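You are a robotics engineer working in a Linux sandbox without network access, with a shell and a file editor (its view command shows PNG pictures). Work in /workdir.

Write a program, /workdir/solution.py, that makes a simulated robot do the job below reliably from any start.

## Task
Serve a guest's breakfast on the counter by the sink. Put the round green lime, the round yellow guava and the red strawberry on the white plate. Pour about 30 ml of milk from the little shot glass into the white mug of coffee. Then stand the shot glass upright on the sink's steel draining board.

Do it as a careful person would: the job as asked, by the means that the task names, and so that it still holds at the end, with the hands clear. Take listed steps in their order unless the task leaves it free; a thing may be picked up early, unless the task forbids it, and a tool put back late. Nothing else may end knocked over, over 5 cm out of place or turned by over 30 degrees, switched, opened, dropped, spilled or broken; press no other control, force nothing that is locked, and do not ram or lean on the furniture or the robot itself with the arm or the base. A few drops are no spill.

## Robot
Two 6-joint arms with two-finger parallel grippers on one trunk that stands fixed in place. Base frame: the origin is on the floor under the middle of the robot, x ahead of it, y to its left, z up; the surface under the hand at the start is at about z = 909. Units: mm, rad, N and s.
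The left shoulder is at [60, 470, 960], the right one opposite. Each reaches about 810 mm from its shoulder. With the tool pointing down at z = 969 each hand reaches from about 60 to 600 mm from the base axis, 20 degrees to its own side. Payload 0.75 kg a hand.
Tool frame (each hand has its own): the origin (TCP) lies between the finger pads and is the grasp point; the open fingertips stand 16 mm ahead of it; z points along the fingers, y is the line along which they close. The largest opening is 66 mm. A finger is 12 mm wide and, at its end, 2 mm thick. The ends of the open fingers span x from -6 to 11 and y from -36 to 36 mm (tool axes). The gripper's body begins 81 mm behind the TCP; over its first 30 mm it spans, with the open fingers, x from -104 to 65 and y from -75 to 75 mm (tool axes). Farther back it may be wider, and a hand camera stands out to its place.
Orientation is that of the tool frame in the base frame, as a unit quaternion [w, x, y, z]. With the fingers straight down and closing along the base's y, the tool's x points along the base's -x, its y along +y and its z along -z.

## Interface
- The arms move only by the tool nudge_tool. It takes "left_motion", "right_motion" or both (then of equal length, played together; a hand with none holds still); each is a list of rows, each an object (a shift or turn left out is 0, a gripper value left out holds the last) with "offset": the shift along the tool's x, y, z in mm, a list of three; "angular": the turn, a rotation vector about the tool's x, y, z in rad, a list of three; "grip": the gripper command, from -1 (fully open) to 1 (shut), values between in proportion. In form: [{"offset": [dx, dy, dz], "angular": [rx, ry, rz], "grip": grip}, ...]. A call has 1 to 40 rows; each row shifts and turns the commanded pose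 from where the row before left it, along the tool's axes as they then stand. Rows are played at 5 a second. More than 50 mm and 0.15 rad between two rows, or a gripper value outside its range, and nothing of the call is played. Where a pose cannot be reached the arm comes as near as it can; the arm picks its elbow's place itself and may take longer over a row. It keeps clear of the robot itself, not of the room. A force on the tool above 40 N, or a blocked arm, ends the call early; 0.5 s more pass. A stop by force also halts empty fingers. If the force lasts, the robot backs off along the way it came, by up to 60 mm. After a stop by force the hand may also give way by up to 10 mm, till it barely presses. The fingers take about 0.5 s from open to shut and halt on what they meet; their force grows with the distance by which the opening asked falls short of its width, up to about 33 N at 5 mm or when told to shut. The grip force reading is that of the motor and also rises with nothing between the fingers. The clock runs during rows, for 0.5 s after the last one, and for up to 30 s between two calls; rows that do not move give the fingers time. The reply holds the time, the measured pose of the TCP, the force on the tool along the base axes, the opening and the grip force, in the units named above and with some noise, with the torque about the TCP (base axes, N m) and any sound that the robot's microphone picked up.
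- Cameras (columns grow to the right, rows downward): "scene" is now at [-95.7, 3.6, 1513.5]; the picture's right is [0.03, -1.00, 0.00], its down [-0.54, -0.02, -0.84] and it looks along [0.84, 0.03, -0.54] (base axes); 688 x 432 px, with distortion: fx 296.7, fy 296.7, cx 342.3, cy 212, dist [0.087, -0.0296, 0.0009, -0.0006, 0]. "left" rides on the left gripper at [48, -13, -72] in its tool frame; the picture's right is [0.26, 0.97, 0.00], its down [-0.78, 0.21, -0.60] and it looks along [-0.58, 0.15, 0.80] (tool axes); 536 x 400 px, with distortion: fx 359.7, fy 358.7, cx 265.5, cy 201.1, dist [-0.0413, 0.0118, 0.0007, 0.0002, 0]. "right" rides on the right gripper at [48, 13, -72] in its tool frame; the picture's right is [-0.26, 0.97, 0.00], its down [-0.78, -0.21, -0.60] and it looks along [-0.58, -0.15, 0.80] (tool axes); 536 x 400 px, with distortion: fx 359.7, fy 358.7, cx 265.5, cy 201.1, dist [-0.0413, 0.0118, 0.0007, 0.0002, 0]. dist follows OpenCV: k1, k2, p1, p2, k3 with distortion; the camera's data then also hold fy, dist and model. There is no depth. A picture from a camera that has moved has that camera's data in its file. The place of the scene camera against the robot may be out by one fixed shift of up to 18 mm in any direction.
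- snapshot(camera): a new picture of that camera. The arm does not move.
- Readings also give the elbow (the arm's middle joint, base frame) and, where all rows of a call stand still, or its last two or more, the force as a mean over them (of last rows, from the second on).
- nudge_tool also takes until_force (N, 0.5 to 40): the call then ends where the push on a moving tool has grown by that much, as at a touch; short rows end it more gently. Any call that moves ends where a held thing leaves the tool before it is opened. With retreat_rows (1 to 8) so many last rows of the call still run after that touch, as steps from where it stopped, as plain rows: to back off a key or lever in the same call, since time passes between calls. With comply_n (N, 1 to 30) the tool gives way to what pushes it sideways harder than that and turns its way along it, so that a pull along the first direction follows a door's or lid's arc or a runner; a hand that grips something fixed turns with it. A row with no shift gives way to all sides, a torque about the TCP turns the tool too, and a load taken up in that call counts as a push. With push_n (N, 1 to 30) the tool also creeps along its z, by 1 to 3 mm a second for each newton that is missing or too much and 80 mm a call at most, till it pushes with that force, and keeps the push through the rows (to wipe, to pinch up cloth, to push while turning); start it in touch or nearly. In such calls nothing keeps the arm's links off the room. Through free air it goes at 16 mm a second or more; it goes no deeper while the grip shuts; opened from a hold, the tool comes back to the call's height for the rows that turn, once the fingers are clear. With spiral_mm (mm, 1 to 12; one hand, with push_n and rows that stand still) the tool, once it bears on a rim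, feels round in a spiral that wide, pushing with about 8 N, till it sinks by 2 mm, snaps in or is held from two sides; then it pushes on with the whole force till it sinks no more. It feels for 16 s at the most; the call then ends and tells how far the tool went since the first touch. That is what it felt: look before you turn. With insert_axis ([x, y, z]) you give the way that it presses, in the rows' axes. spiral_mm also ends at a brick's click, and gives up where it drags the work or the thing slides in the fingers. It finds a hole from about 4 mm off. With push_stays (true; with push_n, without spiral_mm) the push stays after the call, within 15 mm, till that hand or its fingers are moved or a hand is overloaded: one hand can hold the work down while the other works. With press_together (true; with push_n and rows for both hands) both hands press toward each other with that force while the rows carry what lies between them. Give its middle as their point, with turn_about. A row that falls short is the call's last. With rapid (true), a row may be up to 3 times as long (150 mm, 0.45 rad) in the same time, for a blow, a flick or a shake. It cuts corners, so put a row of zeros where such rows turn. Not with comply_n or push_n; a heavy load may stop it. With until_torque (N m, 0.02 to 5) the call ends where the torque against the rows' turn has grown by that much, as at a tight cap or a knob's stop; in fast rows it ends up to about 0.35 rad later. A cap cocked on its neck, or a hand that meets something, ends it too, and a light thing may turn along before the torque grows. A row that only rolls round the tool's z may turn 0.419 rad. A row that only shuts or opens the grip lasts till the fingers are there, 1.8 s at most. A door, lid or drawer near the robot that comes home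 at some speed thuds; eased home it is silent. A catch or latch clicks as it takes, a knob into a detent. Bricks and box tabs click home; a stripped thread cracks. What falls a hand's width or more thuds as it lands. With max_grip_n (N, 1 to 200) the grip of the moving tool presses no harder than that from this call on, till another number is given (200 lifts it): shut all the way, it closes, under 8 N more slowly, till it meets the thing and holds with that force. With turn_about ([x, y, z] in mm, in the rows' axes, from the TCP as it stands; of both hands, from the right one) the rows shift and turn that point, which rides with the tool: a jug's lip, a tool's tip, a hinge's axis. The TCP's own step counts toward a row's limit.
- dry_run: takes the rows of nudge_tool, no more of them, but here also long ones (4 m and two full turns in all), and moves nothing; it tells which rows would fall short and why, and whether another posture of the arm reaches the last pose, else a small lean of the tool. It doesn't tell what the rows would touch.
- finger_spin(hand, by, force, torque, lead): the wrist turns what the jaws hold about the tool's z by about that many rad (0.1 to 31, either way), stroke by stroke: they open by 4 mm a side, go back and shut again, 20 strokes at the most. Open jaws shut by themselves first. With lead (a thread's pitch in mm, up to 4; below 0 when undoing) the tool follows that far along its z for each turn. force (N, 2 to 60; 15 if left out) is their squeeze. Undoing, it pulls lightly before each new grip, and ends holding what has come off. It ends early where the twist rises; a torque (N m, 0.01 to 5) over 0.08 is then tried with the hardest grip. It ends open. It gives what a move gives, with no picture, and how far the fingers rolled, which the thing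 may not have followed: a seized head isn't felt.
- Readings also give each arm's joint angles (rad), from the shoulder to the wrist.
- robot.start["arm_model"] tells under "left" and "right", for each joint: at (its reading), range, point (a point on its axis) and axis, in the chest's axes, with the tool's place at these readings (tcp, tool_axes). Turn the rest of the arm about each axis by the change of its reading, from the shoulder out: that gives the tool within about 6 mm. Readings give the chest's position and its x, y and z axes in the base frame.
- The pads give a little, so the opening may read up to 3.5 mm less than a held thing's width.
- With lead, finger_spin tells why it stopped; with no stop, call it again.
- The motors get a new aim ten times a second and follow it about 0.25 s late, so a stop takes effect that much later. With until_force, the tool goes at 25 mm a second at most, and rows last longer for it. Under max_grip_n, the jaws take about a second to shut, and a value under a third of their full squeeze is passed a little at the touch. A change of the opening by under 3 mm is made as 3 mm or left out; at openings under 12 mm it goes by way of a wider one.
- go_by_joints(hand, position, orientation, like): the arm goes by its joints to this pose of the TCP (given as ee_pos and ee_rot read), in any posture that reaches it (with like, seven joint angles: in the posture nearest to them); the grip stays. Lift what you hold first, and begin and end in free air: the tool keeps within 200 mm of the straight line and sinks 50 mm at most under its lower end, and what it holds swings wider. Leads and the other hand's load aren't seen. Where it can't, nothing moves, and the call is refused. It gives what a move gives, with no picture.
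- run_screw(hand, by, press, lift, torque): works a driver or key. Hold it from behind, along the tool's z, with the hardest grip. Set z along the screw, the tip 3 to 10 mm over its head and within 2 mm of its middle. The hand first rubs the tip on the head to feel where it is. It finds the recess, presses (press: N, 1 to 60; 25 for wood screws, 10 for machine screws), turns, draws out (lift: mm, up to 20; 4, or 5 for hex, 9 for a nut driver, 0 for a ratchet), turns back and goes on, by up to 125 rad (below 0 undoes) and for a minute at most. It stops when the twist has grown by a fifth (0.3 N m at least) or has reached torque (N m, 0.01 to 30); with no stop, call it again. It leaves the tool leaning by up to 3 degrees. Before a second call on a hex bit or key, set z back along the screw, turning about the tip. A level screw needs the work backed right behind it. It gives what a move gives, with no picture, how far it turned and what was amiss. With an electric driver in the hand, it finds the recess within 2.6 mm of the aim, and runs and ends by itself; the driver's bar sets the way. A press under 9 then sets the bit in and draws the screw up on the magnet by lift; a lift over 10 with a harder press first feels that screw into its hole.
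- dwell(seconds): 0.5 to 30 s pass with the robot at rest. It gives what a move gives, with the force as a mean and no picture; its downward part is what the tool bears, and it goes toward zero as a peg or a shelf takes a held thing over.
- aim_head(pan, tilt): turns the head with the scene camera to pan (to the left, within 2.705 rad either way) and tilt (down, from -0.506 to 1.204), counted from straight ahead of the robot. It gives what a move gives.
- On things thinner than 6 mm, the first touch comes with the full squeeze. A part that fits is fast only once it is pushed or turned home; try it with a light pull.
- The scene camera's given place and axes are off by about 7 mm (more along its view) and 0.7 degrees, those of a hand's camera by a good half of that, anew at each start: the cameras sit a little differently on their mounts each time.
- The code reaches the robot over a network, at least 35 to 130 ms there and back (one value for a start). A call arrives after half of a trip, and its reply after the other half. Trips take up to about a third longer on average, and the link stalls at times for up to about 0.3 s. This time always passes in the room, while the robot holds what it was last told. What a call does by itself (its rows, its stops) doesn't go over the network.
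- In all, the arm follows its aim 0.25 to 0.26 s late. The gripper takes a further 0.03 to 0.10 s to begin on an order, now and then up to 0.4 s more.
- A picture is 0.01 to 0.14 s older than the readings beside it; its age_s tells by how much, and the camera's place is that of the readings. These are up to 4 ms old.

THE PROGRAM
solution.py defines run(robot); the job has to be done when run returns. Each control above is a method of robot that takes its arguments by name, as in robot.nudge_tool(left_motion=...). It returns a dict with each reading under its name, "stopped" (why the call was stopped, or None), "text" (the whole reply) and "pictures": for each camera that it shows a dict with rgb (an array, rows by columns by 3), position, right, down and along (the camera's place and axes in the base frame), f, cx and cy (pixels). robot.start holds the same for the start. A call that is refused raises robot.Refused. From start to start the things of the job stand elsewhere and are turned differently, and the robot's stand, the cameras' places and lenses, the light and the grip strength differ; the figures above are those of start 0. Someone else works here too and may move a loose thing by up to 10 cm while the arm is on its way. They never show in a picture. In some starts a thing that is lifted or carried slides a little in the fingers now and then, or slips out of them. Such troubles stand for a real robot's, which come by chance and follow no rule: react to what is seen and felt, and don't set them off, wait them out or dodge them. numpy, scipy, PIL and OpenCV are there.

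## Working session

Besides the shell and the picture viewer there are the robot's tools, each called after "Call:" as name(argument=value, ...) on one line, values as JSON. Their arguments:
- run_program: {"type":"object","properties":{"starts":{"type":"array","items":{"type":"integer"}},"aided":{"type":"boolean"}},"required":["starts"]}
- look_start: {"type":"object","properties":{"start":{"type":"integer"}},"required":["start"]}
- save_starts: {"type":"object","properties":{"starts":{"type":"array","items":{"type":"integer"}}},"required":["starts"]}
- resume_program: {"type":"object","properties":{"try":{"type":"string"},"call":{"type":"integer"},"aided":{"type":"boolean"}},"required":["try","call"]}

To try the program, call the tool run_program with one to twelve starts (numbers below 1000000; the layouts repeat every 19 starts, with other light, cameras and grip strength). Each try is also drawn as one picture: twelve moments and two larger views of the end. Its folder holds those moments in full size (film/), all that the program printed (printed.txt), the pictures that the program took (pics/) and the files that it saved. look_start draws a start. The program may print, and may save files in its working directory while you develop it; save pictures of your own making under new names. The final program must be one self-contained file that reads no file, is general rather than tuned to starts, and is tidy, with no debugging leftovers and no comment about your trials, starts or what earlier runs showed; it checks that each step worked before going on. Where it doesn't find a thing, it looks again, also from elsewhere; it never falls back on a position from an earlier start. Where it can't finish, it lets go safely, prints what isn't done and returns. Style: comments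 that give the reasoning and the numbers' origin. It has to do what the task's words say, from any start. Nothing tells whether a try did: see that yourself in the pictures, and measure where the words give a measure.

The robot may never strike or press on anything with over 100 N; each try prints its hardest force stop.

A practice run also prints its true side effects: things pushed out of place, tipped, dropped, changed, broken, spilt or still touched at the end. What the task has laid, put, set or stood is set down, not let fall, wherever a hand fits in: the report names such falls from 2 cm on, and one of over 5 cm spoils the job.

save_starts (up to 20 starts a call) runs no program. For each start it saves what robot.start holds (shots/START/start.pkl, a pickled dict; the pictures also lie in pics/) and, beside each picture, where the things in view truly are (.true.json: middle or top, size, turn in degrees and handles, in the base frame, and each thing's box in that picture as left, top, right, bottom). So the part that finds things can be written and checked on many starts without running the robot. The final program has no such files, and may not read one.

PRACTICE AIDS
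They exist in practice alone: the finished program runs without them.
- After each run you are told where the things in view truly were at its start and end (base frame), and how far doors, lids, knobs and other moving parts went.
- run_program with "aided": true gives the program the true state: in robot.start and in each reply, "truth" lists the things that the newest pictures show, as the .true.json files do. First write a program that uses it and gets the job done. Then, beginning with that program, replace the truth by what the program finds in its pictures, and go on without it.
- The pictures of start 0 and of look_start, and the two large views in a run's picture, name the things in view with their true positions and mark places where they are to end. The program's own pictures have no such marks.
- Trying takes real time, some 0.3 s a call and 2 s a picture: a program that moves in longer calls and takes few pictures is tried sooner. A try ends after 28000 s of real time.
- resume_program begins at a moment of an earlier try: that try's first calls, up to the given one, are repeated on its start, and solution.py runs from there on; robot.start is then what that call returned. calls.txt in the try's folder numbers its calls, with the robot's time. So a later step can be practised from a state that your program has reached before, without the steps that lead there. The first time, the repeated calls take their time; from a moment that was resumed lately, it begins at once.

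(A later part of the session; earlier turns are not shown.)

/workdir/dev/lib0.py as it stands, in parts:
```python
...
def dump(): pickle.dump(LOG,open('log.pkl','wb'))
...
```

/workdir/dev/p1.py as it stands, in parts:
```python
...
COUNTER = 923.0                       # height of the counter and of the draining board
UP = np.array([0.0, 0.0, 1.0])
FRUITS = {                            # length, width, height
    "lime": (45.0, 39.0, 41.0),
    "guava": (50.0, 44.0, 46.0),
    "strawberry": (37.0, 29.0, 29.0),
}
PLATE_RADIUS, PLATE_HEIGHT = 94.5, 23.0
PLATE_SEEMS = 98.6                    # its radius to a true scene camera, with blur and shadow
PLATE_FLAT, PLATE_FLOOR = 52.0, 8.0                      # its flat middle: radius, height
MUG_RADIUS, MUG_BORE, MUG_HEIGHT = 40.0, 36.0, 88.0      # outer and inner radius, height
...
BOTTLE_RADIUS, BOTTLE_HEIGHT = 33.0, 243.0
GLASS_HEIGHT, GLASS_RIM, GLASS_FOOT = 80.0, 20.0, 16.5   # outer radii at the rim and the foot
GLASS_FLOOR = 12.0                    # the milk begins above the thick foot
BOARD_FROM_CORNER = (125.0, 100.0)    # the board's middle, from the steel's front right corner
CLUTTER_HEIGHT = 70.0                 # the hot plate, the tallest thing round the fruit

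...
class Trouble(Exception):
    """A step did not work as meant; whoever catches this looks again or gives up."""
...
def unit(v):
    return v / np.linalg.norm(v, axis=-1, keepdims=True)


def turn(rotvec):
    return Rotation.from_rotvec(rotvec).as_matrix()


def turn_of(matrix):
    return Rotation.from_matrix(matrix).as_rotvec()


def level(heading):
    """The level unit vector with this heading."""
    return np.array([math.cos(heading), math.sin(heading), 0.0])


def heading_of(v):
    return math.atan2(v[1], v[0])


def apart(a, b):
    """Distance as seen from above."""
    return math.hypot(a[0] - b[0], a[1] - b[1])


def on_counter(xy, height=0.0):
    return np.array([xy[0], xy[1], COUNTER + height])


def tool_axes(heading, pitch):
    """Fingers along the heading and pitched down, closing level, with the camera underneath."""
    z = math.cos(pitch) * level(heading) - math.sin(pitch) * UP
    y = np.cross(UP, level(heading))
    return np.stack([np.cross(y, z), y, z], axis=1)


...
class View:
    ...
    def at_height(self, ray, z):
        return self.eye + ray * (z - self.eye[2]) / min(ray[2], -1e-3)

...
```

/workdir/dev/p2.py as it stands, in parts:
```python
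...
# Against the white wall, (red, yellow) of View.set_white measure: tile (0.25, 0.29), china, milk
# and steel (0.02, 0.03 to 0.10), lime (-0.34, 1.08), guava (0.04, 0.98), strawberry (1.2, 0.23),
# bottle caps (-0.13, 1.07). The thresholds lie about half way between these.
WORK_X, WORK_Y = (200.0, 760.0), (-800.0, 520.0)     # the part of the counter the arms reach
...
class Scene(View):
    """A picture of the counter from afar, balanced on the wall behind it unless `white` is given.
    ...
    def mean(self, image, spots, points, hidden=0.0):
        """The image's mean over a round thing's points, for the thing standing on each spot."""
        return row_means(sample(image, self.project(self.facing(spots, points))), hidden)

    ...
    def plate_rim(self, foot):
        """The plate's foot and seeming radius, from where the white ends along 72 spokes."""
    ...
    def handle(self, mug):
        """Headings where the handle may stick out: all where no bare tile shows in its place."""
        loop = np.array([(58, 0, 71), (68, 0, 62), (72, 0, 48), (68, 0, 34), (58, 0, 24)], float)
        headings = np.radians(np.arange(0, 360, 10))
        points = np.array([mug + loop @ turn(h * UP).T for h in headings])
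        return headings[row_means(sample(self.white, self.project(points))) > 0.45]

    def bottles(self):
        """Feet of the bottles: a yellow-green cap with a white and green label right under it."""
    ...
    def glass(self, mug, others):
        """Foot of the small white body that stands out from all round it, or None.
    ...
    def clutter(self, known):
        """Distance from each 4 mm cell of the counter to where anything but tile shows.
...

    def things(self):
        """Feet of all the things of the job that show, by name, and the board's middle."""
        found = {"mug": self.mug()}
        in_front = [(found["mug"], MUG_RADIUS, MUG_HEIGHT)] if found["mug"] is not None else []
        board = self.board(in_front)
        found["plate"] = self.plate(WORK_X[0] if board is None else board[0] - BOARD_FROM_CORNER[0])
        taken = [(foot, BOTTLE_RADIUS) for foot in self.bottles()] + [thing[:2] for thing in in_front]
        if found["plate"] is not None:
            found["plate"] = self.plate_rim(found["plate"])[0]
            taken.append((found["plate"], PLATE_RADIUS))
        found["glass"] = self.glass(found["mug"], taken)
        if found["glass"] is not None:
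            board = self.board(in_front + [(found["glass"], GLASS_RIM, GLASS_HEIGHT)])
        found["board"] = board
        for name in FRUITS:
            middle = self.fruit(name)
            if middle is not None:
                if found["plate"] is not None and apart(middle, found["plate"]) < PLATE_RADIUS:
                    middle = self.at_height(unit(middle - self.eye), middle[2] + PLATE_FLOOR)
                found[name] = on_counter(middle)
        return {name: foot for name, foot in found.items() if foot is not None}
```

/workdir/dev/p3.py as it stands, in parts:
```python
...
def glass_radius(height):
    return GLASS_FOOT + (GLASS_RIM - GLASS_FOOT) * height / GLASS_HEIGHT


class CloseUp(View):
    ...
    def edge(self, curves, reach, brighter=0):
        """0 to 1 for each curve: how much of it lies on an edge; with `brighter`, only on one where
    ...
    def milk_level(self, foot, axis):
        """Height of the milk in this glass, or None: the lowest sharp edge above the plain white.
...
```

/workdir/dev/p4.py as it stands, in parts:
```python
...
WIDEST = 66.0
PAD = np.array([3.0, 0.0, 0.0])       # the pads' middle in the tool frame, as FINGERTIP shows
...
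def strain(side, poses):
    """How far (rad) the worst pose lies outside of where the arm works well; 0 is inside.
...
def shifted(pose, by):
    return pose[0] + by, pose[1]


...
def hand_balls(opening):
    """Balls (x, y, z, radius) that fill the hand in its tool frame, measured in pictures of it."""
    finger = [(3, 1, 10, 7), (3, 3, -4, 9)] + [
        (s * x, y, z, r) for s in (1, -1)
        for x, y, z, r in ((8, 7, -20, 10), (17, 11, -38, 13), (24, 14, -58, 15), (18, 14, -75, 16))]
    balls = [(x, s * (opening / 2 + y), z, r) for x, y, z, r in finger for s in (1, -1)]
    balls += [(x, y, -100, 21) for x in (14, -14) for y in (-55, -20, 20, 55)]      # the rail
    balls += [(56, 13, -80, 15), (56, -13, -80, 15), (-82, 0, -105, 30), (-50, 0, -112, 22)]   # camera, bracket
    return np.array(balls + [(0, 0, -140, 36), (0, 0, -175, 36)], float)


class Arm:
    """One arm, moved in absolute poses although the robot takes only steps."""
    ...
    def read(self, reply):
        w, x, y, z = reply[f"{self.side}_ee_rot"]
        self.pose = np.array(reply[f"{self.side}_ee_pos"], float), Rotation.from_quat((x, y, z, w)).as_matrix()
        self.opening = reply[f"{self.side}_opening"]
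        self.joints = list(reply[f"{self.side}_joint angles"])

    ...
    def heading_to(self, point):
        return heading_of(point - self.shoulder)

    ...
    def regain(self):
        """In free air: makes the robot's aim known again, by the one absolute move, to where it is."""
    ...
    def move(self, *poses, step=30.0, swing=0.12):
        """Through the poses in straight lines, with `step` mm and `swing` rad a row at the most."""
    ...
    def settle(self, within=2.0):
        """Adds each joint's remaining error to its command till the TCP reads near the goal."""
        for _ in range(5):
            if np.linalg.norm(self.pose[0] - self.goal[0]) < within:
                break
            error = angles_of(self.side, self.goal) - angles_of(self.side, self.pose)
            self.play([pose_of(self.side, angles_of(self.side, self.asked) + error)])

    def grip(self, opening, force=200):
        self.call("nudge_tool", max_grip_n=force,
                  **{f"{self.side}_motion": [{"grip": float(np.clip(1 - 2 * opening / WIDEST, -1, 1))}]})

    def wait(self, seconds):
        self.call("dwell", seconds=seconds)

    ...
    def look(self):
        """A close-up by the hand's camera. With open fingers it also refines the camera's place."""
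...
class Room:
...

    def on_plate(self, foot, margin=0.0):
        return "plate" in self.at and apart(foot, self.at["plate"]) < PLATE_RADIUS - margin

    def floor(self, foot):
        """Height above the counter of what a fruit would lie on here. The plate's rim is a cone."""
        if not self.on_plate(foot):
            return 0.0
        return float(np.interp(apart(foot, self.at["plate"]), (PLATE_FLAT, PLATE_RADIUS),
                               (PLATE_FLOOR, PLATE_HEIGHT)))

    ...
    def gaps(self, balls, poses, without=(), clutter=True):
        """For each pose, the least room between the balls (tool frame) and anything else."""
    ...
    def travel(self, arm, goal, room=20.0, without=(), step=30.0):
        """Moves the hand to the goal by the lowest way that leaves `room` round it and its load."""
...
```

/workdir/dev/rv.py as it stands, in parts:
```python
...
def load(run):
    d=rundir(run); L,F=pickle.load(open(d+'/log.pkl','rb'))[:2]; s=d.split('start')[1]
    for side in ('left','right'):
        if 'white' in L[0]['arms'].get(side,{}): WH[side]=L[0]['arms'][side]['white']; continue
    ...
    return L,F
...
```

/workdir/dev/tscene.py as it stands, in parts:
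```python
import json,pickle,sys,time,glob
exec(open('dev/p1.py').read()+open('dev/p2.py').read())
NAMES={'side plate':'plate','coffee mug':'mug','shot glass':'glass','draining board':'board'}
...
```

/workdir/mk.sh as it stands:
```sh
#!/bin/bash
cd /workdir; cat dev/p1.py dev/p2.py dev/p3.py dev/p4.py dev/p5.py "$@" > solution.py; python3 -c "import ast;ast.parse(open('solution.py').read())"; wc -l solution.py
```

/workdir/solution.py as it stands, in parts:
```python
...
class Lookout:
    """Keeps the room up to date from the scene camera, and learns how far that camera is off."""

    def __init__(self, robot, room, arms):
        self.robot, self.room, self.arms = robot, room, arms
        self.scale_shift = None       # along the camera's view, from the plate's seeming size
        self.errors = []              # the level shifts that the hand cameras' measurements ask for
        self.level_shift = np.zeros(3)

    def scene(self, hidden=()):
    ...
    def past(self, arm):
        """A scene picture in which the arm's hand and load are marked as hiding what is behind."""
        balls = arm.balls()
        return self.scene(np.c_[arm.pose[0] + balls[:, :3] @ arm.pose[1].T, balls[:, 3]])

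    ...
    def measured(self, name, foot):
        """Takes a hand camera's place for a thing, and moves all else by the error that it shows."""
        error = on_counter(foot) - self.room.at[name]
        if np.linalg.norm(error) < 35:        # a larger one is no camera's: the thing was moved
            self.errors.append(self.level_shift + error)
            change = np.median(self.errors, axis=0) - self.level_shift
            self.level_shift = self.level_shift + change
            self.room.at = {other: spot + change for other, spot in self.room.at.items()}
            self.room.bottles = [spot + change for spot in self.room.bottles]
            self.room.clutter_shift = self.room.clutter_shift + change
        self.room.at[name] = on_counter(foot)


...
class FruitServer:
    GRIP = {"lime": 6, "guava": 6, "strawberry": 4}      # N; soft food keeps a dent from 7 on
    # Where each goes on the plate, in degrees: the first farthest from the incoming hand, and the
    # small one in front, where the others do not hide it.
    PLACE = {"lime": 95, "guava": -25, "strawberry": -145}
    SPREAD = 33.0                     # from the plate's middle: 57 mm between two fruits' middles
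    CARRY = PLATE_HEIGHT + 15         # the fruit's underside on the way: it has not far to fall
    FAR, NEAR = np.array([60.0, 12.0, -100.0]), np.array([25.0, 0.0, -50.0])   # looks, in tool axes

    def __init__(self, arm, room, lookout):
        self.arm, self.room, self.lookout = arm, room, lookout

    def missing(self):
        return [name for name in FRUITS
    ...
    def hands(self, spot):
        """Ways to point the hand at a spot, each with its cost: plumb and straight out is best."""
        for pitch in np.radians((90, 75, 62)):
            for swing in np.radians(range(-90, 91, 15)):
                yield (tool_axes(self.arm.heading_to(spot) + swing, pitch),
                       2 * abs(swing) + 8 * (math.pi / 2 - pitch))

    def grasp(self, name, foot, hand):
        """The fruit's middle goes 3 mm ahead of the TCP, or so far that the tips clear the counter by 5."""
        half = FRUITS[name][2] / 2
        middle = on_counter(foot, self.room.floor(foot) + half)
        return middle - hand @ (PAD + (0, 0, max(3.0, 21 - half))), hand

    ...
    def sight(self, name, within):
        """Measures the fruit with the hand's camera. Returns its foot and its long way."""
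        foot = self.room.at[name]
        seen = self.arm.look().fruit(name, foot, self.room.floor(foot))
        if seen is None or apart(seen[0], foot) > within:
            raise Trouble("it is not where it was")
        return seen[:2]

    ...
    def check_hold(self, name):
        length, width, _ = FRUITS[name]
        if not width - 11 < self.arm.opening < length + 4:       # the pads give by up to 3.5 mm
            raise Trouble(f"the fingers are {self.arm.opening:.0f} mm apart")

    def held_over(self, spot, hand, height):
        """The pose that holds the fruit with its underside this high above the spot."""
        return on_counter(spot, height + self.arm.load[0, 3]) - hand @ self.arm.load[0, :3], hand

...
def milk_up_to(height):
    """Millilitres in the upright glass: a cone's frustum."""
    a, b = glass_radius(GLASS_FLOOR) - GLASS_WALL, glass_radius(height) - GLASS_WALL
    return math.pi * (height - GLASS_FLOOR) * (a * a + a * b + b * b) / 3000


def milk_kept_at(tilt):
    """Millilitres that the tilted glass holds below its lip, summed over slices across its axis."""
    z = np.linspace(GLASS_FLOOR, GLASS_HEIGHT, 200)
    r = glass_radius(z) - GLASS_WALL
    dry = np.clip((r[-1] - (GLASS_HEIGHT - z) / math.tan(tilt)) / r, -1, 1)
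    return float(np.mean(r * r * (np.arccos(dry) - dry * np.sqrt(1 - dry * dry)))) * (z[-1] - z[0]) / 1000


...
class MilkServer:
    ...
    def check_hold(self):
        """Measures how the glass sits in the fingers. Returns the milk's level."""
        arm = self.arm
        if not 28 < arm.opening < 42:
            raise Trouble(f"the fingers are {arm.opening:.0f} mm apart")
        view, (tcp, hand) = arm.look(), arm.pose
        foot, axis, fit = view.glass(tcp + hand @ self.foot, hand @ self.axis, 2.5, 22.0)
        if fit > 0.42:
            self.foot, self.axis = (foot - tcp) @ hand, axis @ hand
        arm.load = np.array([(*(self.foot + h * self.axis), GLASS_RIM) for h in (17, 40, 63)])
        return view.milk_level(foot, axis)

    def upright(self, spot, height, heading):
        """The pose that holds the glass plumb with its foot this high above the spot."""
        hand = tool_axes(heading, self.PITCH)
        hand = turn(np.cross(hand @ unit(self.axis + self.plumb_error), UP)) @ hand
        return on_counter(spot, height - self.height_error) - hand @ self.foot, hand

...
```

```bash
cd /workdir && python3 - <<'E'
p=open('dev/p2.py').read()
a=p.index("    def things(self):")
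p=p[:a]+'''    def things(self, not_glass=()):
        """Feet of all the things of the job that show, by name, and the board's middle.

        `not_glass` are spots where a closer look has shown that the glass is not.
        """
        found = {"mug": self.mug()}
        in_front = [(found["mug"], MUG_RADIUS, MUG_HEIGHT)] if found["mug"] is not None else []
        board = self.board(in_front)
        found["plate"] = self.plate(WORK_X[0] if board is None else board[0] - BOARD_FROM_CORNER[0])
        # A bottle's white label looks like a glass that stands behind the bottle.
        taken = [(foot + behind * level(heading_of(foot - self.eye)), BOTTLE_RADIUS)
                 for foot in self.bottles() for behind in (0, 50, 100)]
        taken += [thing[:2] for thing in in_front] + [(spot, GLASS_RIM) for spot in not_glass]
        if found["plate"] is not None:
            found["plate"] = self.plate_rim(found["plate"])[0]
            taken.append((found["plate"], PLATE_RADIUS))
        found["glass"] = self.glass(found["mug"], taken)
        if found["glass"] is not None:
            board = self.board(in_front + [(found["glass"], GLASS_RIM, GLASS_HEIGHT)])
        found["board"] = board
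        return {**{name: foot for name, foot in found.items() if foot is not None},
                **self.fruits(found["plate"])}

    def fruits(self, plate):
        """Feet of the fruits that show, by name. One that lies on the plate is that much higher."""
        found = {}
        for name in FRUITS:
            middle = self.fruit(name)
            if middle is not None:
                if plate is not None and apart(middle, plate) < PLATE_RADIUS:
                    middle = self.at_height(unit(middle - self.eye), middle[2] + PLATE_FLOOR)
                found[name] = on_counter(middle)
        return found
'''
open('dev/p2.py','w').write(p)

p=open('dev/p1.py').read()
p=p.replace('''GLASS_FLOOR = 12.0                    # the milk begins above the thick foot
''','''GLASS_FLOOR = 12.0                    # the milk begins above the thick foot
GLASS_WALL = 3.1                      # from the bore: half way up, 1 mm of level is 0.77 ml
''')
open('dev/p1.py','w').write(p)
E
cat > dev/p5.py <<'E'


# ---------------------------------------------------------------------------------------------
# Looking over the counter

class Lookout:
    """Keeps the room up to date from the scene camera, and learns how far that camera is off."""

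    HEAD = ((0.0, 0.75), (0.3, 0.55), (-0.3, 0.95))       # pan and tilt; the first centres the counter

    def __init__(self, robot, room, left, right):
        self.robot, self.room, self.left, self.right = robot, room, left, right
        self.scale_shift = None       # along the camera's view, from the plate's seeming size
        self.level_shift = np.zeros(3)            # over the counter, from what the hands measure
        self.not_glass = []
        self.trust_anew()

    def trust_anew(self):
        """Counts all that is known of the camera's error as one vote, beside those to come."""
        self.votes = [self.level_shift]

    def measured(self, name, foot):
        """Takes a hand camera's place for a thing, and moves all else by the error that it shows."""
        error = on_counter(foot) - self.room.at[name]
        if np.linalg.norm(error) < 35:        # a larger one is no camera's: the thing was moved
            self.votes.append(self.level_shift + error)
            change = np.median(self.votes, axis=0) - self.level_shift
            self.level_shift = self.level_shift + change
            self.room.shift(change)
        self.room.at[name] = on_counter(foot)

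    def scene(self, hidden=()):
        picture = self.robot.snapshot(camera="scene")["pictures"]["scene"]
        if self.scale_shift is None:
            scene = Scene(picture)
            plate = scene.things().get("plate")
            if plate is None:
                return scene
            too_high = (scene.eye[2] - COUNTER - PLATE_HEIGHT) * (1 - PLATE_SEEMS / scene.plate_rim(plate)[1])
            self.scale_shift = np.clip(too_high, -35, 35) * np.array([0.8, 0.0, -1.0])
        return Scene(picture, self.scale_shift + self.level_shift, hidden)

    def past(self, arm):
        """A scene picture in which the arm's hand and load are marked as hiding what is behind."""
        balls = arm.balls()
        return self.scene(np.c_[arm.pose[0] + balls[:, :3] @ arm.pose[1].T, balls[:, 3]])

    def park(self, arm):
        if np.linalg.norm(arm.goal[0] - arm.home[0]) > 5:
            if self.room.clutter is None:     # at the start both hands are high above everything
                arm.move(arm.home)
            else:
                self.room.travel(arm, arm.home, room=30.0, step=45.0)
        arm.regain()

    def survey(self, *wanted):
        """Finds everything anew with the hands parked, and looks on while a wanted thing is missing."""
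        room, found = self.room, {}
        self.park(self.left)
        self.park(self.right)
        for pan, tilt in self.HEAD:
            self.robot.aim_head(pan=pan, tilt=tilt)
            scene = self.scene()
            things = scene.things(self.not_glass)
            if not found:
                room.bottles = scene.bottles()
                known = [(foot, FRUITS[name][0] / 2 + 2, FRUITS[name][2])
                         for name, foot in things.items() if name in FRUITS]
                known += [(things["plate"], PLATE_RADIUS + 3, PLATE_HEIGHT)] if "plate" in things else []
                room.clutter, room.clutter_shift = scene.clutter(known), np.zeros(3)
            if "mug" in things and "mug" not in found:
                room.handle = scene.handle(things["mug"])
            room.at = found = {**things, **found}
            if all(name in found for name in wanted):
                return
        self.robot.aim_head(pan=self.HEAD[0][0], tilt=self.HEAD[0][1])
        self.search_from_above([name for name in wanted if name in FRUITS])

    def search_from_above(self, fruits):
        """Looks behind things for fruit, with the right hand's camera along the counter's front edge."""
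        room, arm = self.room, self.right
        for y in (-130.0, -370.0, -610.0):
            if all(name in room.at for name in fruits):
                break
            room.travel(arm, (np.array([230.0, y, 1200.0]), arm.home[1]), step=45.0)
            room.at = {**Scene(arm.picture(), white=arm.white).fruits(room.at.get("plate")), **room.at}


# ---------------------------------------------------------------------------------------------
# The fruit

class FruitServer:
    GRIP = {"lime": 6, "guava": 6, "strawberry": 4}      # N; soft food keeps a dent from 7 on
    # Where each goes on the plate, in degrees: the first farthest from the incoming hand, and the
    # small one in front, where the others do not hide it.
    PLACE = {"lime": 95, "guava": -25, "strawberry": -145}
    SPREAD = 33.0                     # from the plate's middle: 57 mm between two fruits' middles
    CARRY = PLATE_HEIGHT + 15         # the fruit's underside on the way: it has not far to fall
    # The two looks on the way down, from the grasp in tool axes: both have the fruit in mid-picture.
    FAR, NEAR = np.array([60.0, 12.0, -100.0]), np.array([25.0, 0.0, -50.0])
    TRIES = 5

    def __init__(self, arm, room, lookout):
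        self.arm, self.room, self.lookout = arm, room, lookout

    def missing(self):
        """The fruits that the last look has not shown well inside the plate's rim."""
        return [name for name in FRUITS
                if name not in self.room.at or not self.room.on_plate(self.room.at[name], 25.0)]

    def serve(self):
        """Serves fruit by fruit, with a look over the counter before each and after the last."""
        tries = dict.fromkeys(FRUITS, 0)
        while True:
            self.lookout.survey("plate", *FRUITS)
            to_do = [name for name in self.missing() if name in self.room.at and tries[name] < self.TRIES]
            if not to_do or "plate" not in self.room.at:
                return
            name = to_do[0]
            tries[name] += 1
            try:
                self.pick(name)
                self.place(name)
            except Trouble as trouble:
                print(f"Looking for the {name} again: {trouble}.")
                self.let_go()

    def let_go(self):
        """Lowers what the hand may still hold as far as there is room, and draws the open hand back."""
        arm, room = self.arm, self.room
        if len(arm.load) and arm.opening > 15:
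            spot = arm.goal[0] + arm.goal[1] @ arm.load[0, :3]
            poses = [self.held_over(spot, arm.goal[1], room.floor(spot) + h) for h in range(3, 150, 6)]
            arm.move(poses[int(np.argmax(room.gaps(arm.balls(), poses, ["plate"]) > 0))], step=10.0)
        arm.release()
        arm.move(shifted(arm.goal, 20 * UP - 50 * arm.goal[1][:, 2]), step=15.0)
        arm.regain()
        arm.wait(2.0)                 # what has slipped comes to rest

    def hands(self, spot):
        """Ways to point the hand at a spot, each with its cost: plumb and straight out is best."""
        for pitch in np.radians((90, 75, 62)):
            for swing in np.radians(range(-90, 91, 15)):
                yield (tool_axes(self.arm.heading_to(spot) + swing, pitch),
                       2 * abs(swing) + 8 * (math.pi / 2 - pitch))

    def grasp(self, name, hand):
        """The fruit's middle goes 3 mm ahead of the TCP, or so far that the tips clear the counter by 5."""
        foot, half = self.room.at[name], FRUITS[name][2] / 2
        middle = on_counter(foot, self.room.floor(foot) + half)
        return middle - hand @ (PAD + (0, 0, max(3.0, 21 - half))), hand

    def choose_grasp(self, name, long_way=None):
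        """The hand's axes that keep 15 mm from the neighbours and close across the fruit's long way.

        The costs count in mm of missing room.
        """
        foot, (length, width, _) = self.room.at[name], FRUITS[name]
        without = [name, "plate"] if self.room.on_plate(foot) else [name]

        def cost(hand, awkward):
            pose = self.grasp(name, hand)
            poses = [pose, shifted(pose, -25 * hand[:, 2]), shifted(pose, hand @ self.NEAR)]
            gap = self.room.gaps(hand_balls(WIDEST), poses, without).min()
            skew = 0 if long_way is None else (hand[:, 1] @ level(long_way)) ** 2
            return (awkward + max(15 - gap, 0) + 60 * (length / width - 1) * skew
                    + 300 * strain(self.arm.side, poses + [shifted(pose, 45 * UP)]))
        return min(self.hands(foot), key=lambda way: cost(*way))[0]

    def sight(self, name, within):
        """Measures the fruit's place anew with the hand's camera. Returns its long way."""
        foot = self.room.at[name]
        seen = self.arm.look().fruit(name, foot, self.room.floor(foot))
        if seen is None or apart(seen[0], foot) > within:
            raise Trouble("it is not where it was")
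        self.room.at[name] = seen[0]
        return seen[1]

    def pick(self, name):
        """Closes in by three looks; each leaves an error of about a tenth of its distance."""
        arm, room = self.arm, self.room
        from_afar = room.at[name]
        hand = self.choose_grasp(name)
        room.travel(arm, shifted(self.grasp(name, hand), hand @ self.FAR), step=45.0)
        hand = self.choose_grasp(name, self.sight(name, 60.0))
        room.travel(arm, shifted(self.grasp(name, hand), hand @ self.NEAR), room=8.0)
        self.sight(name, 25.0)
        arm.move(shifted(self.grasp(name, hand), -32 * hand[:, 2]), self.grasp(name, hand), step=12.0)
        for _ in range(3):
            arm.settle()
            self.sight(name, 15.0)
            if apart(self.grasp(name, hand)[0], arm.pose[0]) < 3.5:
                break
            arm.move(self.grasp(name, hand), step=5.0)
        foot, room.at[name] = room.at[name], from_afar
        self.lookout.measured(name, foot)
        arm.grip(0.0, self.GRIP[name])
        self.check_hold(name)
        half = FRUITS[name][2] / 2
        middle = (on_counter(foot, room.floor(foot) + half) - arm.pose[0]) @ arm.pose[1]
        arm.load = np.array([[middle[0], 0.0, middle[2], half]])
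        del room.at[name]

    def check_hold(self, name):
        """The opening must suit the fruit: the pads give by 3.5 mm, and its ends are narrower."""
        length, width, _ = FRUITS[name]
        if not width - 11 < self.arm.opening < length + 4:
            raise Trouble(f"the fingers are {self.arm.opening:.0f} mm apart")

    def sag(self, name):
        """How much lower than at the grasp the held fruit seems to the hand's camera."""
        arm = self.arm
        middle = arm.pose[0] + arm.pose[1] @ arm.load[0, :3]
        view = arm.look()
        seen = view.fruit(name, middle, middle[2] - COUNTER - arm.load[0, 3])
        if seen is None:
            return 0.0
        # A lower fruit lies on a steeper ray, which comes down to the old height nearer to the camera.
        return (apart(view.eye, middle) / apart(view.eye, seen[0]) - 1) * (view.eye[2] - middle[2])

    def held_over(self, spot, hand, height):
        """The pose that holds the fruit with its underside this high above the spot."""
        return on_counter(spot, height + self.arm.load[0, 3]) - hand @ self.arm.load[0, :3], hand

    def choose_place(self, name):
        """The spot on the plate and the hand's axes that leave the opening fingers 8 mm of room."""
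        arm, plate = self.arm, self.room.at["plate"]
        balls = np.vstack([hand_balls(arm.opening + 12), arm.load + (0, 0, 0, 3)])
        ways = []
        for swing in (0, 30, -30, 60, -60, 90, -90, 120, -120, 180):
            spot = plate + self.SPREAD * level(math.radians(self.PLACE[name] + swing))
            for hand, awkward in self.hands(spot):
                poses = [self.held_over(spot, hand, h) for h in (PLATE_FLOOR, self.CARRY)]
                gap = self.room.gaps(balls, poses, ["plate"]).min()
                rolling = 3 * np.linalg.norm(turn_of(arm.goal[1].T @ hand))
                ways.append((awkward + rolling + abs(swing) / 10 + 2 * max(8 - gap, 0)
                             + 300 * strain(arm.side, poses), spot, hand))
        return min(ways, key=lambda way: way[0])[1:]

    def carry_to_plate(self, name):
        """Brings the fruit over its spot, and sees that the plate is still under it."""
        arm, room = self.arm, self.room
        lifted = arm.goal
        for _ in range(4):
            self.check_hold(name)
            spot, hand = self.choose_place(name)
            room.travel(arm, self.held_over(spot, hand, self.CARRY), room=10.0)
            plate = self.lookout.past(arm).plate(room.at["plate"][0] - 150)
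            if plate is not None and apart(plate, room.at["plate"]) < 15:
                return spot, hand
            room.travel(arm, lifted, room=10.0)       # out of the way of a clear look
            scene = self.lookout.past(arm)
            plate = scene.plate(room.at["plate"][0] - 150)
            if plate is None:
                break
            room.at["plate"] = scene.plate_rim(plate)[0]
            room.at.update({other: foot for other, foot in scene.fruits(plate).items() if other != name})
        raise Trouble("the plate is not where it was")

    def place(self, name):
        arm, room = self.arm, self.room
        arm.move(shifted(arm.goal, self.CARRY * UP), step=12.0)
        spot, hand = self.carry_to_plate(name)
        slid = float(np.clip(self.sag(name), 0.0, 15.0))
        self.check_hold(name)
        # 3 mm of air: the hand's height is not known better, and a press would dent the fruit.
        arm.move(self.held_over(spot, hand, PLATE_FLOOR + 3 + slid), step=10.0)
        arm.settle(3.0)
        arm.release(arm.opening + 12)
        room.at[name] = spot
        arm.move(shifted(arm.goal, -55 * hand[:, 2]), step=15.0)
        arm.grip(WIDEST)


# ---------------------------------------------------------------------------------------------
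# The milk

def milk_up_to(height):
    """Millilitres in the upright glass: a cone's frustum."""
    a, b = glass_radius(GLASS_FLOOR) - GLASS_WALL, glass_radius(height) - GLASS_WALL
    return math.pi * (height - GLASS_FLOOR) * (a * a + a * b + b * b) / 3000


def milk_kept_at(tilt):
    """Millilitres that the tilted glass holds below its lip, summed over slices across its axis."""
    z = np.linspace(GLASS_FLOOR, GLASS_HEIGHT, 200)
    r = glass_radius(z) - GLASS_WALL
    dry = np.clip((r[-1] - (GLASS_HEIGHT - z) / math.tan(tilt)) / r, -1, 1)
    return float(np.mean(r * r * (np.arccos(dry) - dry * np.sqrt(1 - dry * dry)))) * (z[-1] - z[0]) / 1000


def tilt_that_keeps(ml):
    tilts = np.radians(np.arange(88.0, 1.0, -1.0))
    return float(np.interp(ml, [milk_kept_at(t) for t in tilts], tilts))


def evenly(poses, swing):
    """Poses along `poses`, as few as keep each turn between them within `swing`, equally spaced."""
    turns = np.cumsum([0.0] + [np.linalg.norm(turn_of(a[1].T @ b[1])) for a, b in zip(poses, poses[1:])])
    result = []
    for angle in np.linspace(0, turns[-1], math.ceil(turns[-1] / swing) + 1):
        i = min(int(np.searchsorted(turns, angle, side="right")) - 1, len(poses) - 2)
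        share = (angle - turns[i]) / max(turns[i + 1] - turns[i], 1e-9)
        (a, hand_a), (b, hand_b) = poses[i], poses[i + 1]
        result.append((a + share * (b - a), hand_a @ turn(share * turn_of(hand_a.T @ hand_b))))
    return result


class MilkServer:
    WANTED, CLOSE_ENOUGH = 30.0, 2.5  # ml; a level is read to about 1 ml
    PITCH = math.radians(45)          # of the fingers; the hand's camera then looks level at the glass
    GRIP_HEIGHT, GRIP = 40.0, 20      # mm above the foot, where the camera sees all the milk; N
    HOVER = MUG_HEIGHT + 25           # the foot's height over the mug between pours
    FIT = 0.5                         # a glass fits with 0.55 to 0.75, other white things with less
    TRIES = 8

    def __init__(self, arm, room, lookout):
        self.arm, self.room, self.lookout = arm, room, lookout
        self.foot = self.axis = None  # of the held glass, in the tool frame
        self.plumb_error, self.height_error = np.zeros(3), 0.0
        self.let_go_at = None         # where the hand last had the glass
        self.full = self.left = None  # ml in the glass at first and now
        self.style = None             # of pouring: see `tilted`
        self.last_tilt, self.tilt_error = None, math.radians(2)    # the milk clings to the lip a little
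        self.stands = False

    def poured(self):
        return 0.0 if self.full is None else self.full - self.left

    def serve(self):
        """Picks, pours and stands the glass, going on from where it is after each trouble."""
        for tries_left in range(self.TRIES, 0, -1):
            try:
                if self.foot is None:
                    self.pick()
                if tries_left > 2:    # the last tries are kept for standing the glass, poured or not
                    self.pour()
                return self.stand(self.choose_spot())
            except Trouble as trouble:
                print(f"Trying again with the glass: {trouble}.")
                self.recover()
        if self.foot is not None:
            self.stand(self.picked_at)
            self.stands = False

    def recover(self):
        """Rights the glass at once if the hand still has it; else draws the open hand back."""
        arm = self.arm
        heading = heading_of(arm.goal[1][:, 2])
        if self.foot is not None:
            foot = arm.goal[0] + arm.goal[1] @ self.foot
            if self.holds():
                height = self.HOVER if self.tipping else foot[2] - COUNTER + self.height_error + 15
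                arm.move(self.upright(foot, height, heading), swing=0.149)
                return arm.regain()
            self.foot, self.let_go_at = None, on_counter(foot)
        arm.release()
        arm.move(self.drawn_back(arm.goal, 60), step=12.0)
        arm.regain()

    # Picking it up

    def grasp(self, foot, heading):
        hand = tool_axes(heading, self.PITCH)
        return foot + self.GRIP_HEIGHT * UP - hand @ PAD, hand

    @staticmethod
    def drawn_back(pose, by):
        """The hand comes and goes on a slope of 30 degrees, which keeps the whole glass in view."""
        return shifted(pose, by * (0.5 * UP - 0.87 * level(heading_of(pose[1][:, 2]))))

    def choose_heading(self, foot):
        """The heading, as straight out from the shoulder as may be, that leaves the hand 25 mm of room."""
        def cost(swing):
            pose = self.grasp(foot, self.arm.heading_to(foot) + swing)
            poses = [self.drawn_back(pose, by) for by in range(0, 126, 25)]
            gap = self.room.gaps(hand_balls(WIDEST), poses, ["glass"], False).min()
            return (8 * abs(swing) + max(25 - gap, 0)
                    + 300 * strain(self.arm.side, poses + [shifted(pose, 110 * UP)]))
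        return self.arm.heading_to(foot) + min(np.radians(range(-80, 81, 10)), key=cost)

    def sight(self, foot, spread):
        """Measures the standing glass, within about `spread` of this foot: its foot, axis and level."""
        view = self.arm.look()
        seen, axis, fit = view.glass(foot, UP, spread, 50.0 if self.full is None else 22.0)
        if fit < self.FIT or apart(seen, foot) > 3 * spread:
            raise Trouble("it is not where it was")
        return seen, axis, view.milk_level(seen, axis)

    def find(self):
        """Brings the hand before the glass, with the fingertips still above its rim."""
        room, lookout = self.room, self.lookout
        if self.let_go_at is not None:
            room.at["glass"], self.let_go_at = self.let_go_at, None
        else:
            lookout.survey("mug", "glass", "board")
        unseen = [name for name in ("mug", "glass", "board") if name not in room.at]
        if unseen:
            lookout.not_glass.clear()
            raise Trouble(f"the {unseen[0]} does not show")
        foot = room.at["glass"]
        lookout.not_glass = [*lookout.not_glass[-1:], foot]       # till the hand's camera has seen it
        heading = self.choose_heading(foot)
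        room.travel(self.arm, self.drawn_back(self.grasp(foot, heading), 125), step=45.0)
        foot = self.sight(foot, 14.0)[0]
        lookout.not_glass.clear()
        return foot, heading

    def pick(self):
        arm, room = self.arm, self.room
        foot, heading = self.find()
        arm.move(self.drawn_back(self.grasp(foot, heading), 50), step=15.0)
        foot = self.sight(foot, 7.0)[0]
        for _ in range(3):
            arm.move(self.grasp(foot, heading), step=10.0)
            arm.settle()
            foot, axis, height = self.sight(foot, 4.0)
            if np.linalg.norm(self.grasp(foot, heading)[0] - arm.pose[0]) < 4.0:
                break
        if height is None:
            raise Trouble("the milk's level does not show")
        self.left = milk_up_to(height)
        self.full = self.full or self.left
        self.lookout.trust_anew()     # this hand's own error counts for half from here on
        self.lookout.measured("glass", foot)
        self.picked_at = room.at.pop("glass")
        arm.grip(0.0, self.GRIP)
        self.foot, self.axis = (foot - arm.pose[0]) @ arm.pose[1], axis @ arm.pose[1]
        self.check_hold(0.0)
        # While it stands on the counter its true pose is known, and with it what the hand is off by.
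        self.plumb_error = (UP - arm.pose[1] @ self.axis) @ arm.pose[1]
        self.height_error = COUNTER - (arm.pose[0] + arm.pose[1] @ self.foot)[2]
        arm.move(shifted(arm.goal, 25 * UP), step=8.0)

    def holds(self):
        return 27 < self.arm.opening < 42     # 33 to 40 mm of glass, less what the pads give

    def check_hold(self, noise=4.0):
        """Measures how the glass sits in the fingers, and notes a change of more than `noise` mm.

        Returns the milk's level, or None.
        """
        arm = self.arm
        if not self.holds():
            raise Trouble(f"the fingers are {arm.opening:.0f} mm apart")
        view, (tcp, hand) = arm.look(), arm.pose
        foot, axis, fit = view.glass(tcp + hand @ self.foot, hand @ self.axis, 1.2, 22.0, slide=6.0)
        if fit > self.FIT and np.linalg.norm((foot - tcp) @ hand - self.foot) > noise:
            self.foot, self.axis = (foot - tcp) @ hand, axis @ hand
        arm.load = np.array([(*(self.foot + h * self.axis), GLASS_RIM) for h in (17, 40, 63)])
        return view.milk_level(foot, axis) if fit > self.FIT else None

    # Pouring

    def upright(self, spot, height, heading):
        """The pose that holds the glass plumb with its foot this high above the spot."""
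        hand = tool_axes(heading, self.PITCH)
        hand = turn(np.cross(hand @ unit(self.axis + self.plumb_error), UP)) @ hand
        return on_counter(spot, height - self.height_error) - hand @ self.foot, hand

    def tilted(self, style, tilt, gap=18.0):
        """The pose that holds the glass at this tilt with its lip over the mug, `gap` clear of the rim.

        The style is the hand's heading, the sense in which its wrist rolls, and by how much it nods
        first. The roll does most of the work, as that joint alone turns briskly with the lip at rest.
        """
        heading, sense, nod = style
        mug, axis = self.room.at["mug"], unit(self.axis + self.plumb_error)
        nod = min(np.clip(nod, -tilt, tilt), math.radians(88) - tilt)     # the roll must be able to finish
        hand = turn(nod * np.cross(UP, level(heading))) @ self.upright(mug, 0.0, heading)[1]

        def beyond(roll):
            return math.cos(tilt) - (hand @ turn((0, 0, sense * roll)) @ axis)[2]
        if beyond(0.0) < 0:
            hand = hand @ turn((0, 0, sense * (brentq(beyond, 0.0, 2.8) if beyond(2.8) > 0 else 2.8)))
        up = hand @ axis
        way = level(heading_of(up) if tilt > 0.01 else heading)
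        # The lip goes past the mug's middle, since the first milk runs back along the steep wall.
        past = float(np.interp(math.degrees(tilt), (45, 70), (14.0, 5.0)))
        cos, sin = math.cos(tilt), max(math.sin(tilt), 0.01)
        # Either the foot is over the rim, or it hangs outside and the wall must clear the rim.
        height = min(GLASS_HEIGHT * cos + gap, ((MUG_RADIUS + past) * cos + gap) / sin)
        lip = on_counter(mug, MUG_HEIGHT + height - self.height_error) + past * way
        top = lip - GLASS_RIM * (cos * way - sin * UP)
        return top - GLASS_HEIGHT * up - hand @ self.foot, hand

    def choose_style(self):
        """The style that the arm reaches with ease and that keeps 35 mm from the bottles."""
        arm, mug = self.arm, self.room.at["mug"]

        def cost(style):
            heading, sense, nod = style
            poses = [self.tilted(style, tilt) for tilt in np.radians((0, 15, 30, 50, 65, 80))]
            gap = self.room.gaps(arm.balls(), poses, ["mug"], False).min()
            return (15 * abs(heading - arm.heading_to(mug)) + 3 * (sense < 0) - 20 * nod
                    + max(35 - gap, 0) + 300 * strain(arm.side, poses))
        return min(((arm.heading_to(mug) + swing, sense, nod) for swing in np.radians(range(-30, 31, 10))
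                    for sense in (1, -1) for nod in np.radians((5, -5, -15))), key=cost)

    def hover(self):
        """Brings the glass upright over the mug, and sees that the mug is still under it."""
        arm, room = self.arm, self.room
        for _ in range(4):
            self.style = self.style or self.choose_style()
            room.travel(arm, self.upright(room.at["mug"], self.HOVER, self.style[0]), room=15.0, step=15.0)
            arm.settle(4.0)
            self.check_hold()
            mug = self.lookout.past(arm).mug()
            if mug is not None and apart(mug, room.at["mug"]) < 10:
                return
            if mug is None:           # out of the way of a clear look
                aside = self.upright(room.at["board"], self.HOVER, arm.heading_to(room.at["board"]))
                room.travel(arm, aside, room=15.0, step=15.0)
                mug = self.lookout.past(arm).mug()
            if mug is None:
                break
            room.at["mug"], self.style = mug, None
        raise Trouble("the mug is not where it was")

    def tip(self, tilt):
        """Tips the glass and rights it, nearly as fast as rows may turn: a slow stream clings."""
        arm, tilts = self.arm, np.linspace(0.0, tilt, 30)
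        self.tipping = True
        arm.move(*evenly([self.tilted(self.style, t) for t in tilts], 0.135), swing=0.149)
        arm.wait(0.8)                 # the stream runs dry
        back = evenly([self.tilted(self.style, t, gap=22.0) for t in tilts[::-1]], 0.135)
        arm.move(*back[1:], self.upright(self.room.at["mug"], self.HOVER, self.style[0]), swing=0.149)
        self.tipping = False
        arm.wait(1.0)                 # the milk comes to rest

    def pour(self):
        """Pours by tilt, which sets what stays in the glass, and reads the level after each pour.

        The hand may be 4 degrees off, or 4 ml, so the first pour aims 3 ml short. What it leaves
        tells the tilt's error, and the next makes up the rest.
        """
        for _ in range(4):
            if self.last_tilt is not None:
                height = self.check_hold()
                if height is None or milk_up_to(height) > self.left + 2:
                    raise Trouble("the milk's level does not show")
                self.left = milk_up_to(height)
                self.tilt_error = float(np.clip(self.last_tilt - tilt_that_keeps(self.left), -0.1, 0.17))
            if self.poured() > self.WANTED - self.CLOSE_ENOUGH:
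                return
            self.hover()
            short = 3.0 if self.last_tilt is None else 0.0
            self.last_tilt = tilt_that_keeps(self.full - self.WANTED + short) + self.tilt_error
            self.tip(self.last_tilt)

    # Standing it

    def choose_spot(self):
        """The board's middle, or up to 40 mm from it where a neighbour stands too near."""
        def cost(spot):
            pose = self.grasp(spot, self.choose_heading(spot))
            gap = self.room.gaps(np.vstack([hand_balls(WIDEST), self.arm.load]), [pose], clutter=False)[0]
            return max(30 - gap, 0) + apart(spot, self.room.at["board"]) / 4
        return min((self.room.at["board"] + (x, y, 0) for x in (0, -40, 40) for y in (0, -25, 25)), key=cost)

    def stand(self, spot):
        arm, room = self.arm, self.room
        heading = self.choose_heading(spot)
        room.travel(arm, self.upright(spot, 25.0, heading), step=20.0)
        self.check_hold()
        arm.move(self.upright(spot, 7.0, heading), step=6.0)
        arm.settle()
        # The force reading drowns in friction, but the soft arm stops sinking when the foot touches.
        for _ in range(6):
            before = arm.pose[0][2]
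            arm.move(shifted(arm.goal, -3 * UP))
            if before - arm.pose[0][2] < 1.0:
                break
        foot = arm.pose[0] + arm.pose[1] @ self.foot
        arm.release(arm.opening + 8)  # a little first: the glass settles between the fingers
        self.foot, self.let_go_at, room.at["glass"] = None, on_counter(foot), on_counter(foot)
        arm.grip(WIDEST)
        arm.move(self.drawn_back(arm.goal, 80), step=12.0)
        self.sight(foot, 7.0)
        self.stands = True


# ---------------------------------------------------------------------------------------------

def run(robot):
    room = Room()
    left, right = Arm(robot, "left"), Arm(robot, "right")
    lookout = Lookout(robot, room, left, right)
    fruit, milk = FruitServer(right, room, lookout), MilkServer(left, room, lookout)
    # The second round of the fruit parks both hands and sees that the plate is still as it should be.
    for step in (fruit.serve, milk.serve, fruit.serve):
        try:
            step()
        except Trouble as trouble:
            print(f"Giving up a step: {trouble}.")
    not_done = [f"the {name} is not seen on the plate" for name in fruit.missing()]
    if abs(milk.poured() - milk.WANTED) > 2 * milk.CLOSE_ENOUGH:
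        not_done.append(f"{milk.poured():.0f} ml of milk are poured, not {milk.WANTED:.0f}")
    if not milk.stands:
        not_done.append("the glass is not seen standing on the draining board")
    if not_done:
        print("Not done: " + "; ".join(not_done) + ".")
    else:
        print(f"Breakfast is served, with {milk.poured():.0f} ml of milk in the coffee.")
E
python3 - <<'E'
p=open('/workdir/dev/p4.py').read()
p=p.replace('''    def wait(self, seconds):''','''    def release(self, opening=WIDEST):
        self.grip(opening)
        self.load = self.load[:0]

    def wait(self, seconds):''')
p=p.replace('''    def on_plate(self, foot, margin=0.0):''','''    def shift(self, by):
        self.at = {name: foot + by for name, foot in self.at.items()}
        self.bottles = [foot + by for foot in self.bottles]
        self.clutter_shift = self.clutter_shift + by

    def on_plate(self, foot, margin=0.0):''')
open('/workdir/dev/p4.py','w').write(p)
p=open('/workdir/dev/p5.py').read()
p=p.replace('''        self.let_go_at = None         # where the hand last had the glass
''','''        self.picked_at = self.let_go_at = None
''').replace('''        self.stands = False

    def poured''','''        self.tipping = self.stands = False

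    def poured''')
open('/workdir/dev/p5.py','w').write(p)
E
cat > dev/tk.py <<'E'
exec(open('dev/rv.py').read())
for t,l in ((60,48.3),(63.9,50.9),(70,37.75),(72,38.2),(78,25.5)): print(t,round(milk_up_to(69.7)-milk_up_to(l),1),round(t-math.degrees(tilt_that_keeps(milk_up_to(l))),1))
print(milk_up_to(69.7),[(p,round(math.degrees(tilt_that_keeps(milk_up_to(69.7)-p)),1)) for p in (20,25,27,30,33,36)])
E
python3 dev/tk.py
```

```text
60 17.2 -2.9
63.9 15.2 3.2
70 24.9 0.5
72 24.6 2.7
78 33.3 1.5
41.906283332097125 [(20, 65.5), (25, 69.6), (27, 71.2), (30, 73.7), (33, 76.2), (36, 79.1)]
```

```bash
cd /workdir && sed -i 's/self.last_tilt, self.tilt_error = None, math.radians(2)    # the milk clings to the lip a little/self.last_tilt, self.tilt_error = None, math.radians(1)    # the milk heaps up a little at the lip/' dev/p5.py && cat > dev/wrap.py <<'E'

# ===== development wrapper =====
import pickle, traceback, time as _time, builtins
LOG = []
TRUTH = {}
NOTES = []
def _truth(o):
    names = {'side plate': 'plate', 'coffee mug': 'mug', 'shot glass': 'glass', 'draining board': 'board'}
    for t in o.get('truth') or []:
        if t['name'] == 'side plate' and 'top' not in t: continue
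        if 'centre' not in t and 'top' not in t: continue
        n = names.get(t['name'], t['name']); p = np.array(t.get('centre', t.get('top')), float)
        if n == 'mug': p -= 19 * level(math.radians(t['yaw']))
        if n in ('mug', 'plate', 'glass', *FRUITS) and n in TRUTH and apart(p, TRUTH[n]) > 12 and not any(len(a.load) for a in ARMS if (a.side == 'left') == (n == 'glass') and n not in ('mug', 'plate')):
            note('MOVED', n, TRUTH[n].round(), p.round())
        TRUTH[n] = p
        if n == 'glass': TRUTH['tilt'] = t.get('tilt')
def note(*a):
    s = ' '.join(str(np.round(x, 1).tolist()).replace(', ', ',') if isinstance(x, (np.ndarray, float)) else str(x) for x in a)
    NOTES.append(f'{len(LOG):3d} {s}')
def print(*a):
    note('PRINT', *a); builtins.print(*a)
class Proxy:
    def __init__(s, r): s._r = r; s.start = r.start; s.Refused = r.Refused; _truth(r.start); s.arms = []
    def __getattr__(s, name):
        def f(**kw):
            o = getattr(s._r, name)(**kw); _truth(o)
            keep = {k: v for k, v in o.items() if k not in ('text',)}
            LOG.append(dict(name=name, kw=kw, out=keep, text=o['text'] if o['stopped'] or 'sound' in o['text'] or 'heard' in o['text'] else '', truth=dict(TRUTH),
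                            arms={a.side: dict(asked=a.asked, goal=a.goal, pose=a.pose, shift=a.camera_shift, opening=a.opening, drag=a.drag, white=a.white) for a in ARMS}))
            if LOG[-1]['text']: note('TEXT', o['stopped'], *[l for l in o['text'].split('\n') if 'sound' in l or 'heard' in l])
            return o
        return f
ARMS = []; MILK = []
def _spy(cls, name, after):
    old = getattr(cls, name)
    def new(self, *a, **k):
        r = old(self, *a, **k); after(self, r, *a, **k); return r
    setattr(cls, name, new)
def _err(n, p): return (p - TRUTH[n])[:2] if n in TRUTH else p[:2]
_spy(Arm, '__init__', lambda s, r, *a: ARMS.append(s))
_spy(MilkServer, '__init__', lambda s, r, *a: MILK.append(s))
_spy(Lookout, 'survey', lambda s, r, *a: note('survey', *[x for n, p in s.room.at.items() for x in (n[:2], _err(n, p).round().astype(int))]))
FITS = []
def _fit(kind):
    def f(s, r, *a, **k):
        FITS.append(dict(kind=kind, call=len(LOG) - 1, args=a, kw=k, result=r, tcp=s.tcp, hand=s.hand, eye=s.eye))
        if kind == 'fruit': note('see', a[0], *(('err', _err(a[0], r[0]), 'size', float(r[2])) if r else ('NONE',)))
        if kind == 'glass': note('glass err', _err('glass', r[0] + 40 * r[1]), float(r[0][2] + 40 - TRUTH['glass'][2]) if 'glass' in TRUTH else '', 'tool', (r[0] - s.tcp) @ s.hand, 'axis', np.degrees(r[1][:2]), 'fit %.2f' % r[2], 'tilt', TRUTH.get('tilt'))
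        if kind == 'milk_level': NOTES[-1] += ' level %s' % r
    return f
for _k in ('fruit', 'glass', 'milk_level'): _spy(CloseUp, _k, _fit(_k))
_spy(Arm, 'grip', lambda s, r, *a: note('grip', s.side, '%.0f' % a[0], s.opening, 'tcp', s.pose[0], 'off', s.pose[0] - s.goal[0], 'F', np.round(LOG[-1]['out'][s.side + '_ft_force'])) if a[0] < 66 else 0)
_spy(FruitServer, 'sag', lambda s, r, n: note('sag', float(r), 'true', float((s.arm.pose[0] + s.arm.pose[1] @ s.arm.load[0, :3])[2] - TRUTH[n][2]) if n in TRUTH else ''))
_spy(MilkServer, 'tip', lambda s, r, t: note('tip', math.degrees(s.style[0]), s.style[1], math.degrees(s.style[2]), 'tilt', math.degrees(t), 'mug err', _err('mug', s.room.at['mug'])))
def _wait(s, r, t):
    m = MILK[0] if MILK else None
    if t == 0.8 and TRUTH:
        s.robot.snapshot(camera='scene'); up = s.pose[1] @ unit(m.axis + m.plumb_error); way = level(heading_of(up))
        mid = s.pose[0] + s.pose[1] @ m.foot + 40 * up; tilt = math.acos(up[2])
        lip = TRUTH['glass'] + 40 * up + GLASS_RIM * (math.cos(tilt) * way - math.sin(tilt) * UP) - on_counter(TRUTH['mug'], MUG_HEIGHT)
        note('LIP along %.1f across %.1f up %.1f' % (lip @ way, lip @ np.cross(UP, way), lip[2]), 'read-true', mid - TRUTH['glass'], 'tilt read', math.degrees(tilt), 'true', TRUTH['tilt'])
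_spy(Arm, 'wait', _wait)
_spy(Scene, 'mug', lambda s, r: note('scene mug', 'None' if r is None else _err('mug', r)) if np.isnan(s.white).any() else 0)
_spy(Scene, 'plate', lambda s, r, *a: note('scene plate', 'None' if r is None else _err('plate', r)) if np.isnan(s.white).any() else 0)
_run = run
def run(robot):
    try: _run(Proxy(robot))
    except Exception: note(traceback.format_exc()); builtins.print(traceback.format_exc()[-600:])
    finally:
        pickle.dump((LOG, FITS), open('log.pkl', 'wb')); open('notes.txt', 'w').write('\n'.join(NOTES) + '\n')
E
./mk.sh dev/wrap.py; python3 -m pyflakes solution.py 2>/dev/null | head; df -h /workdir | tail -1; du -sh runs/006_start1
```

```text
1535 solution.py
/dev/vda        252G  1.7G   80G   2% /
42M	runs/006_start1
```

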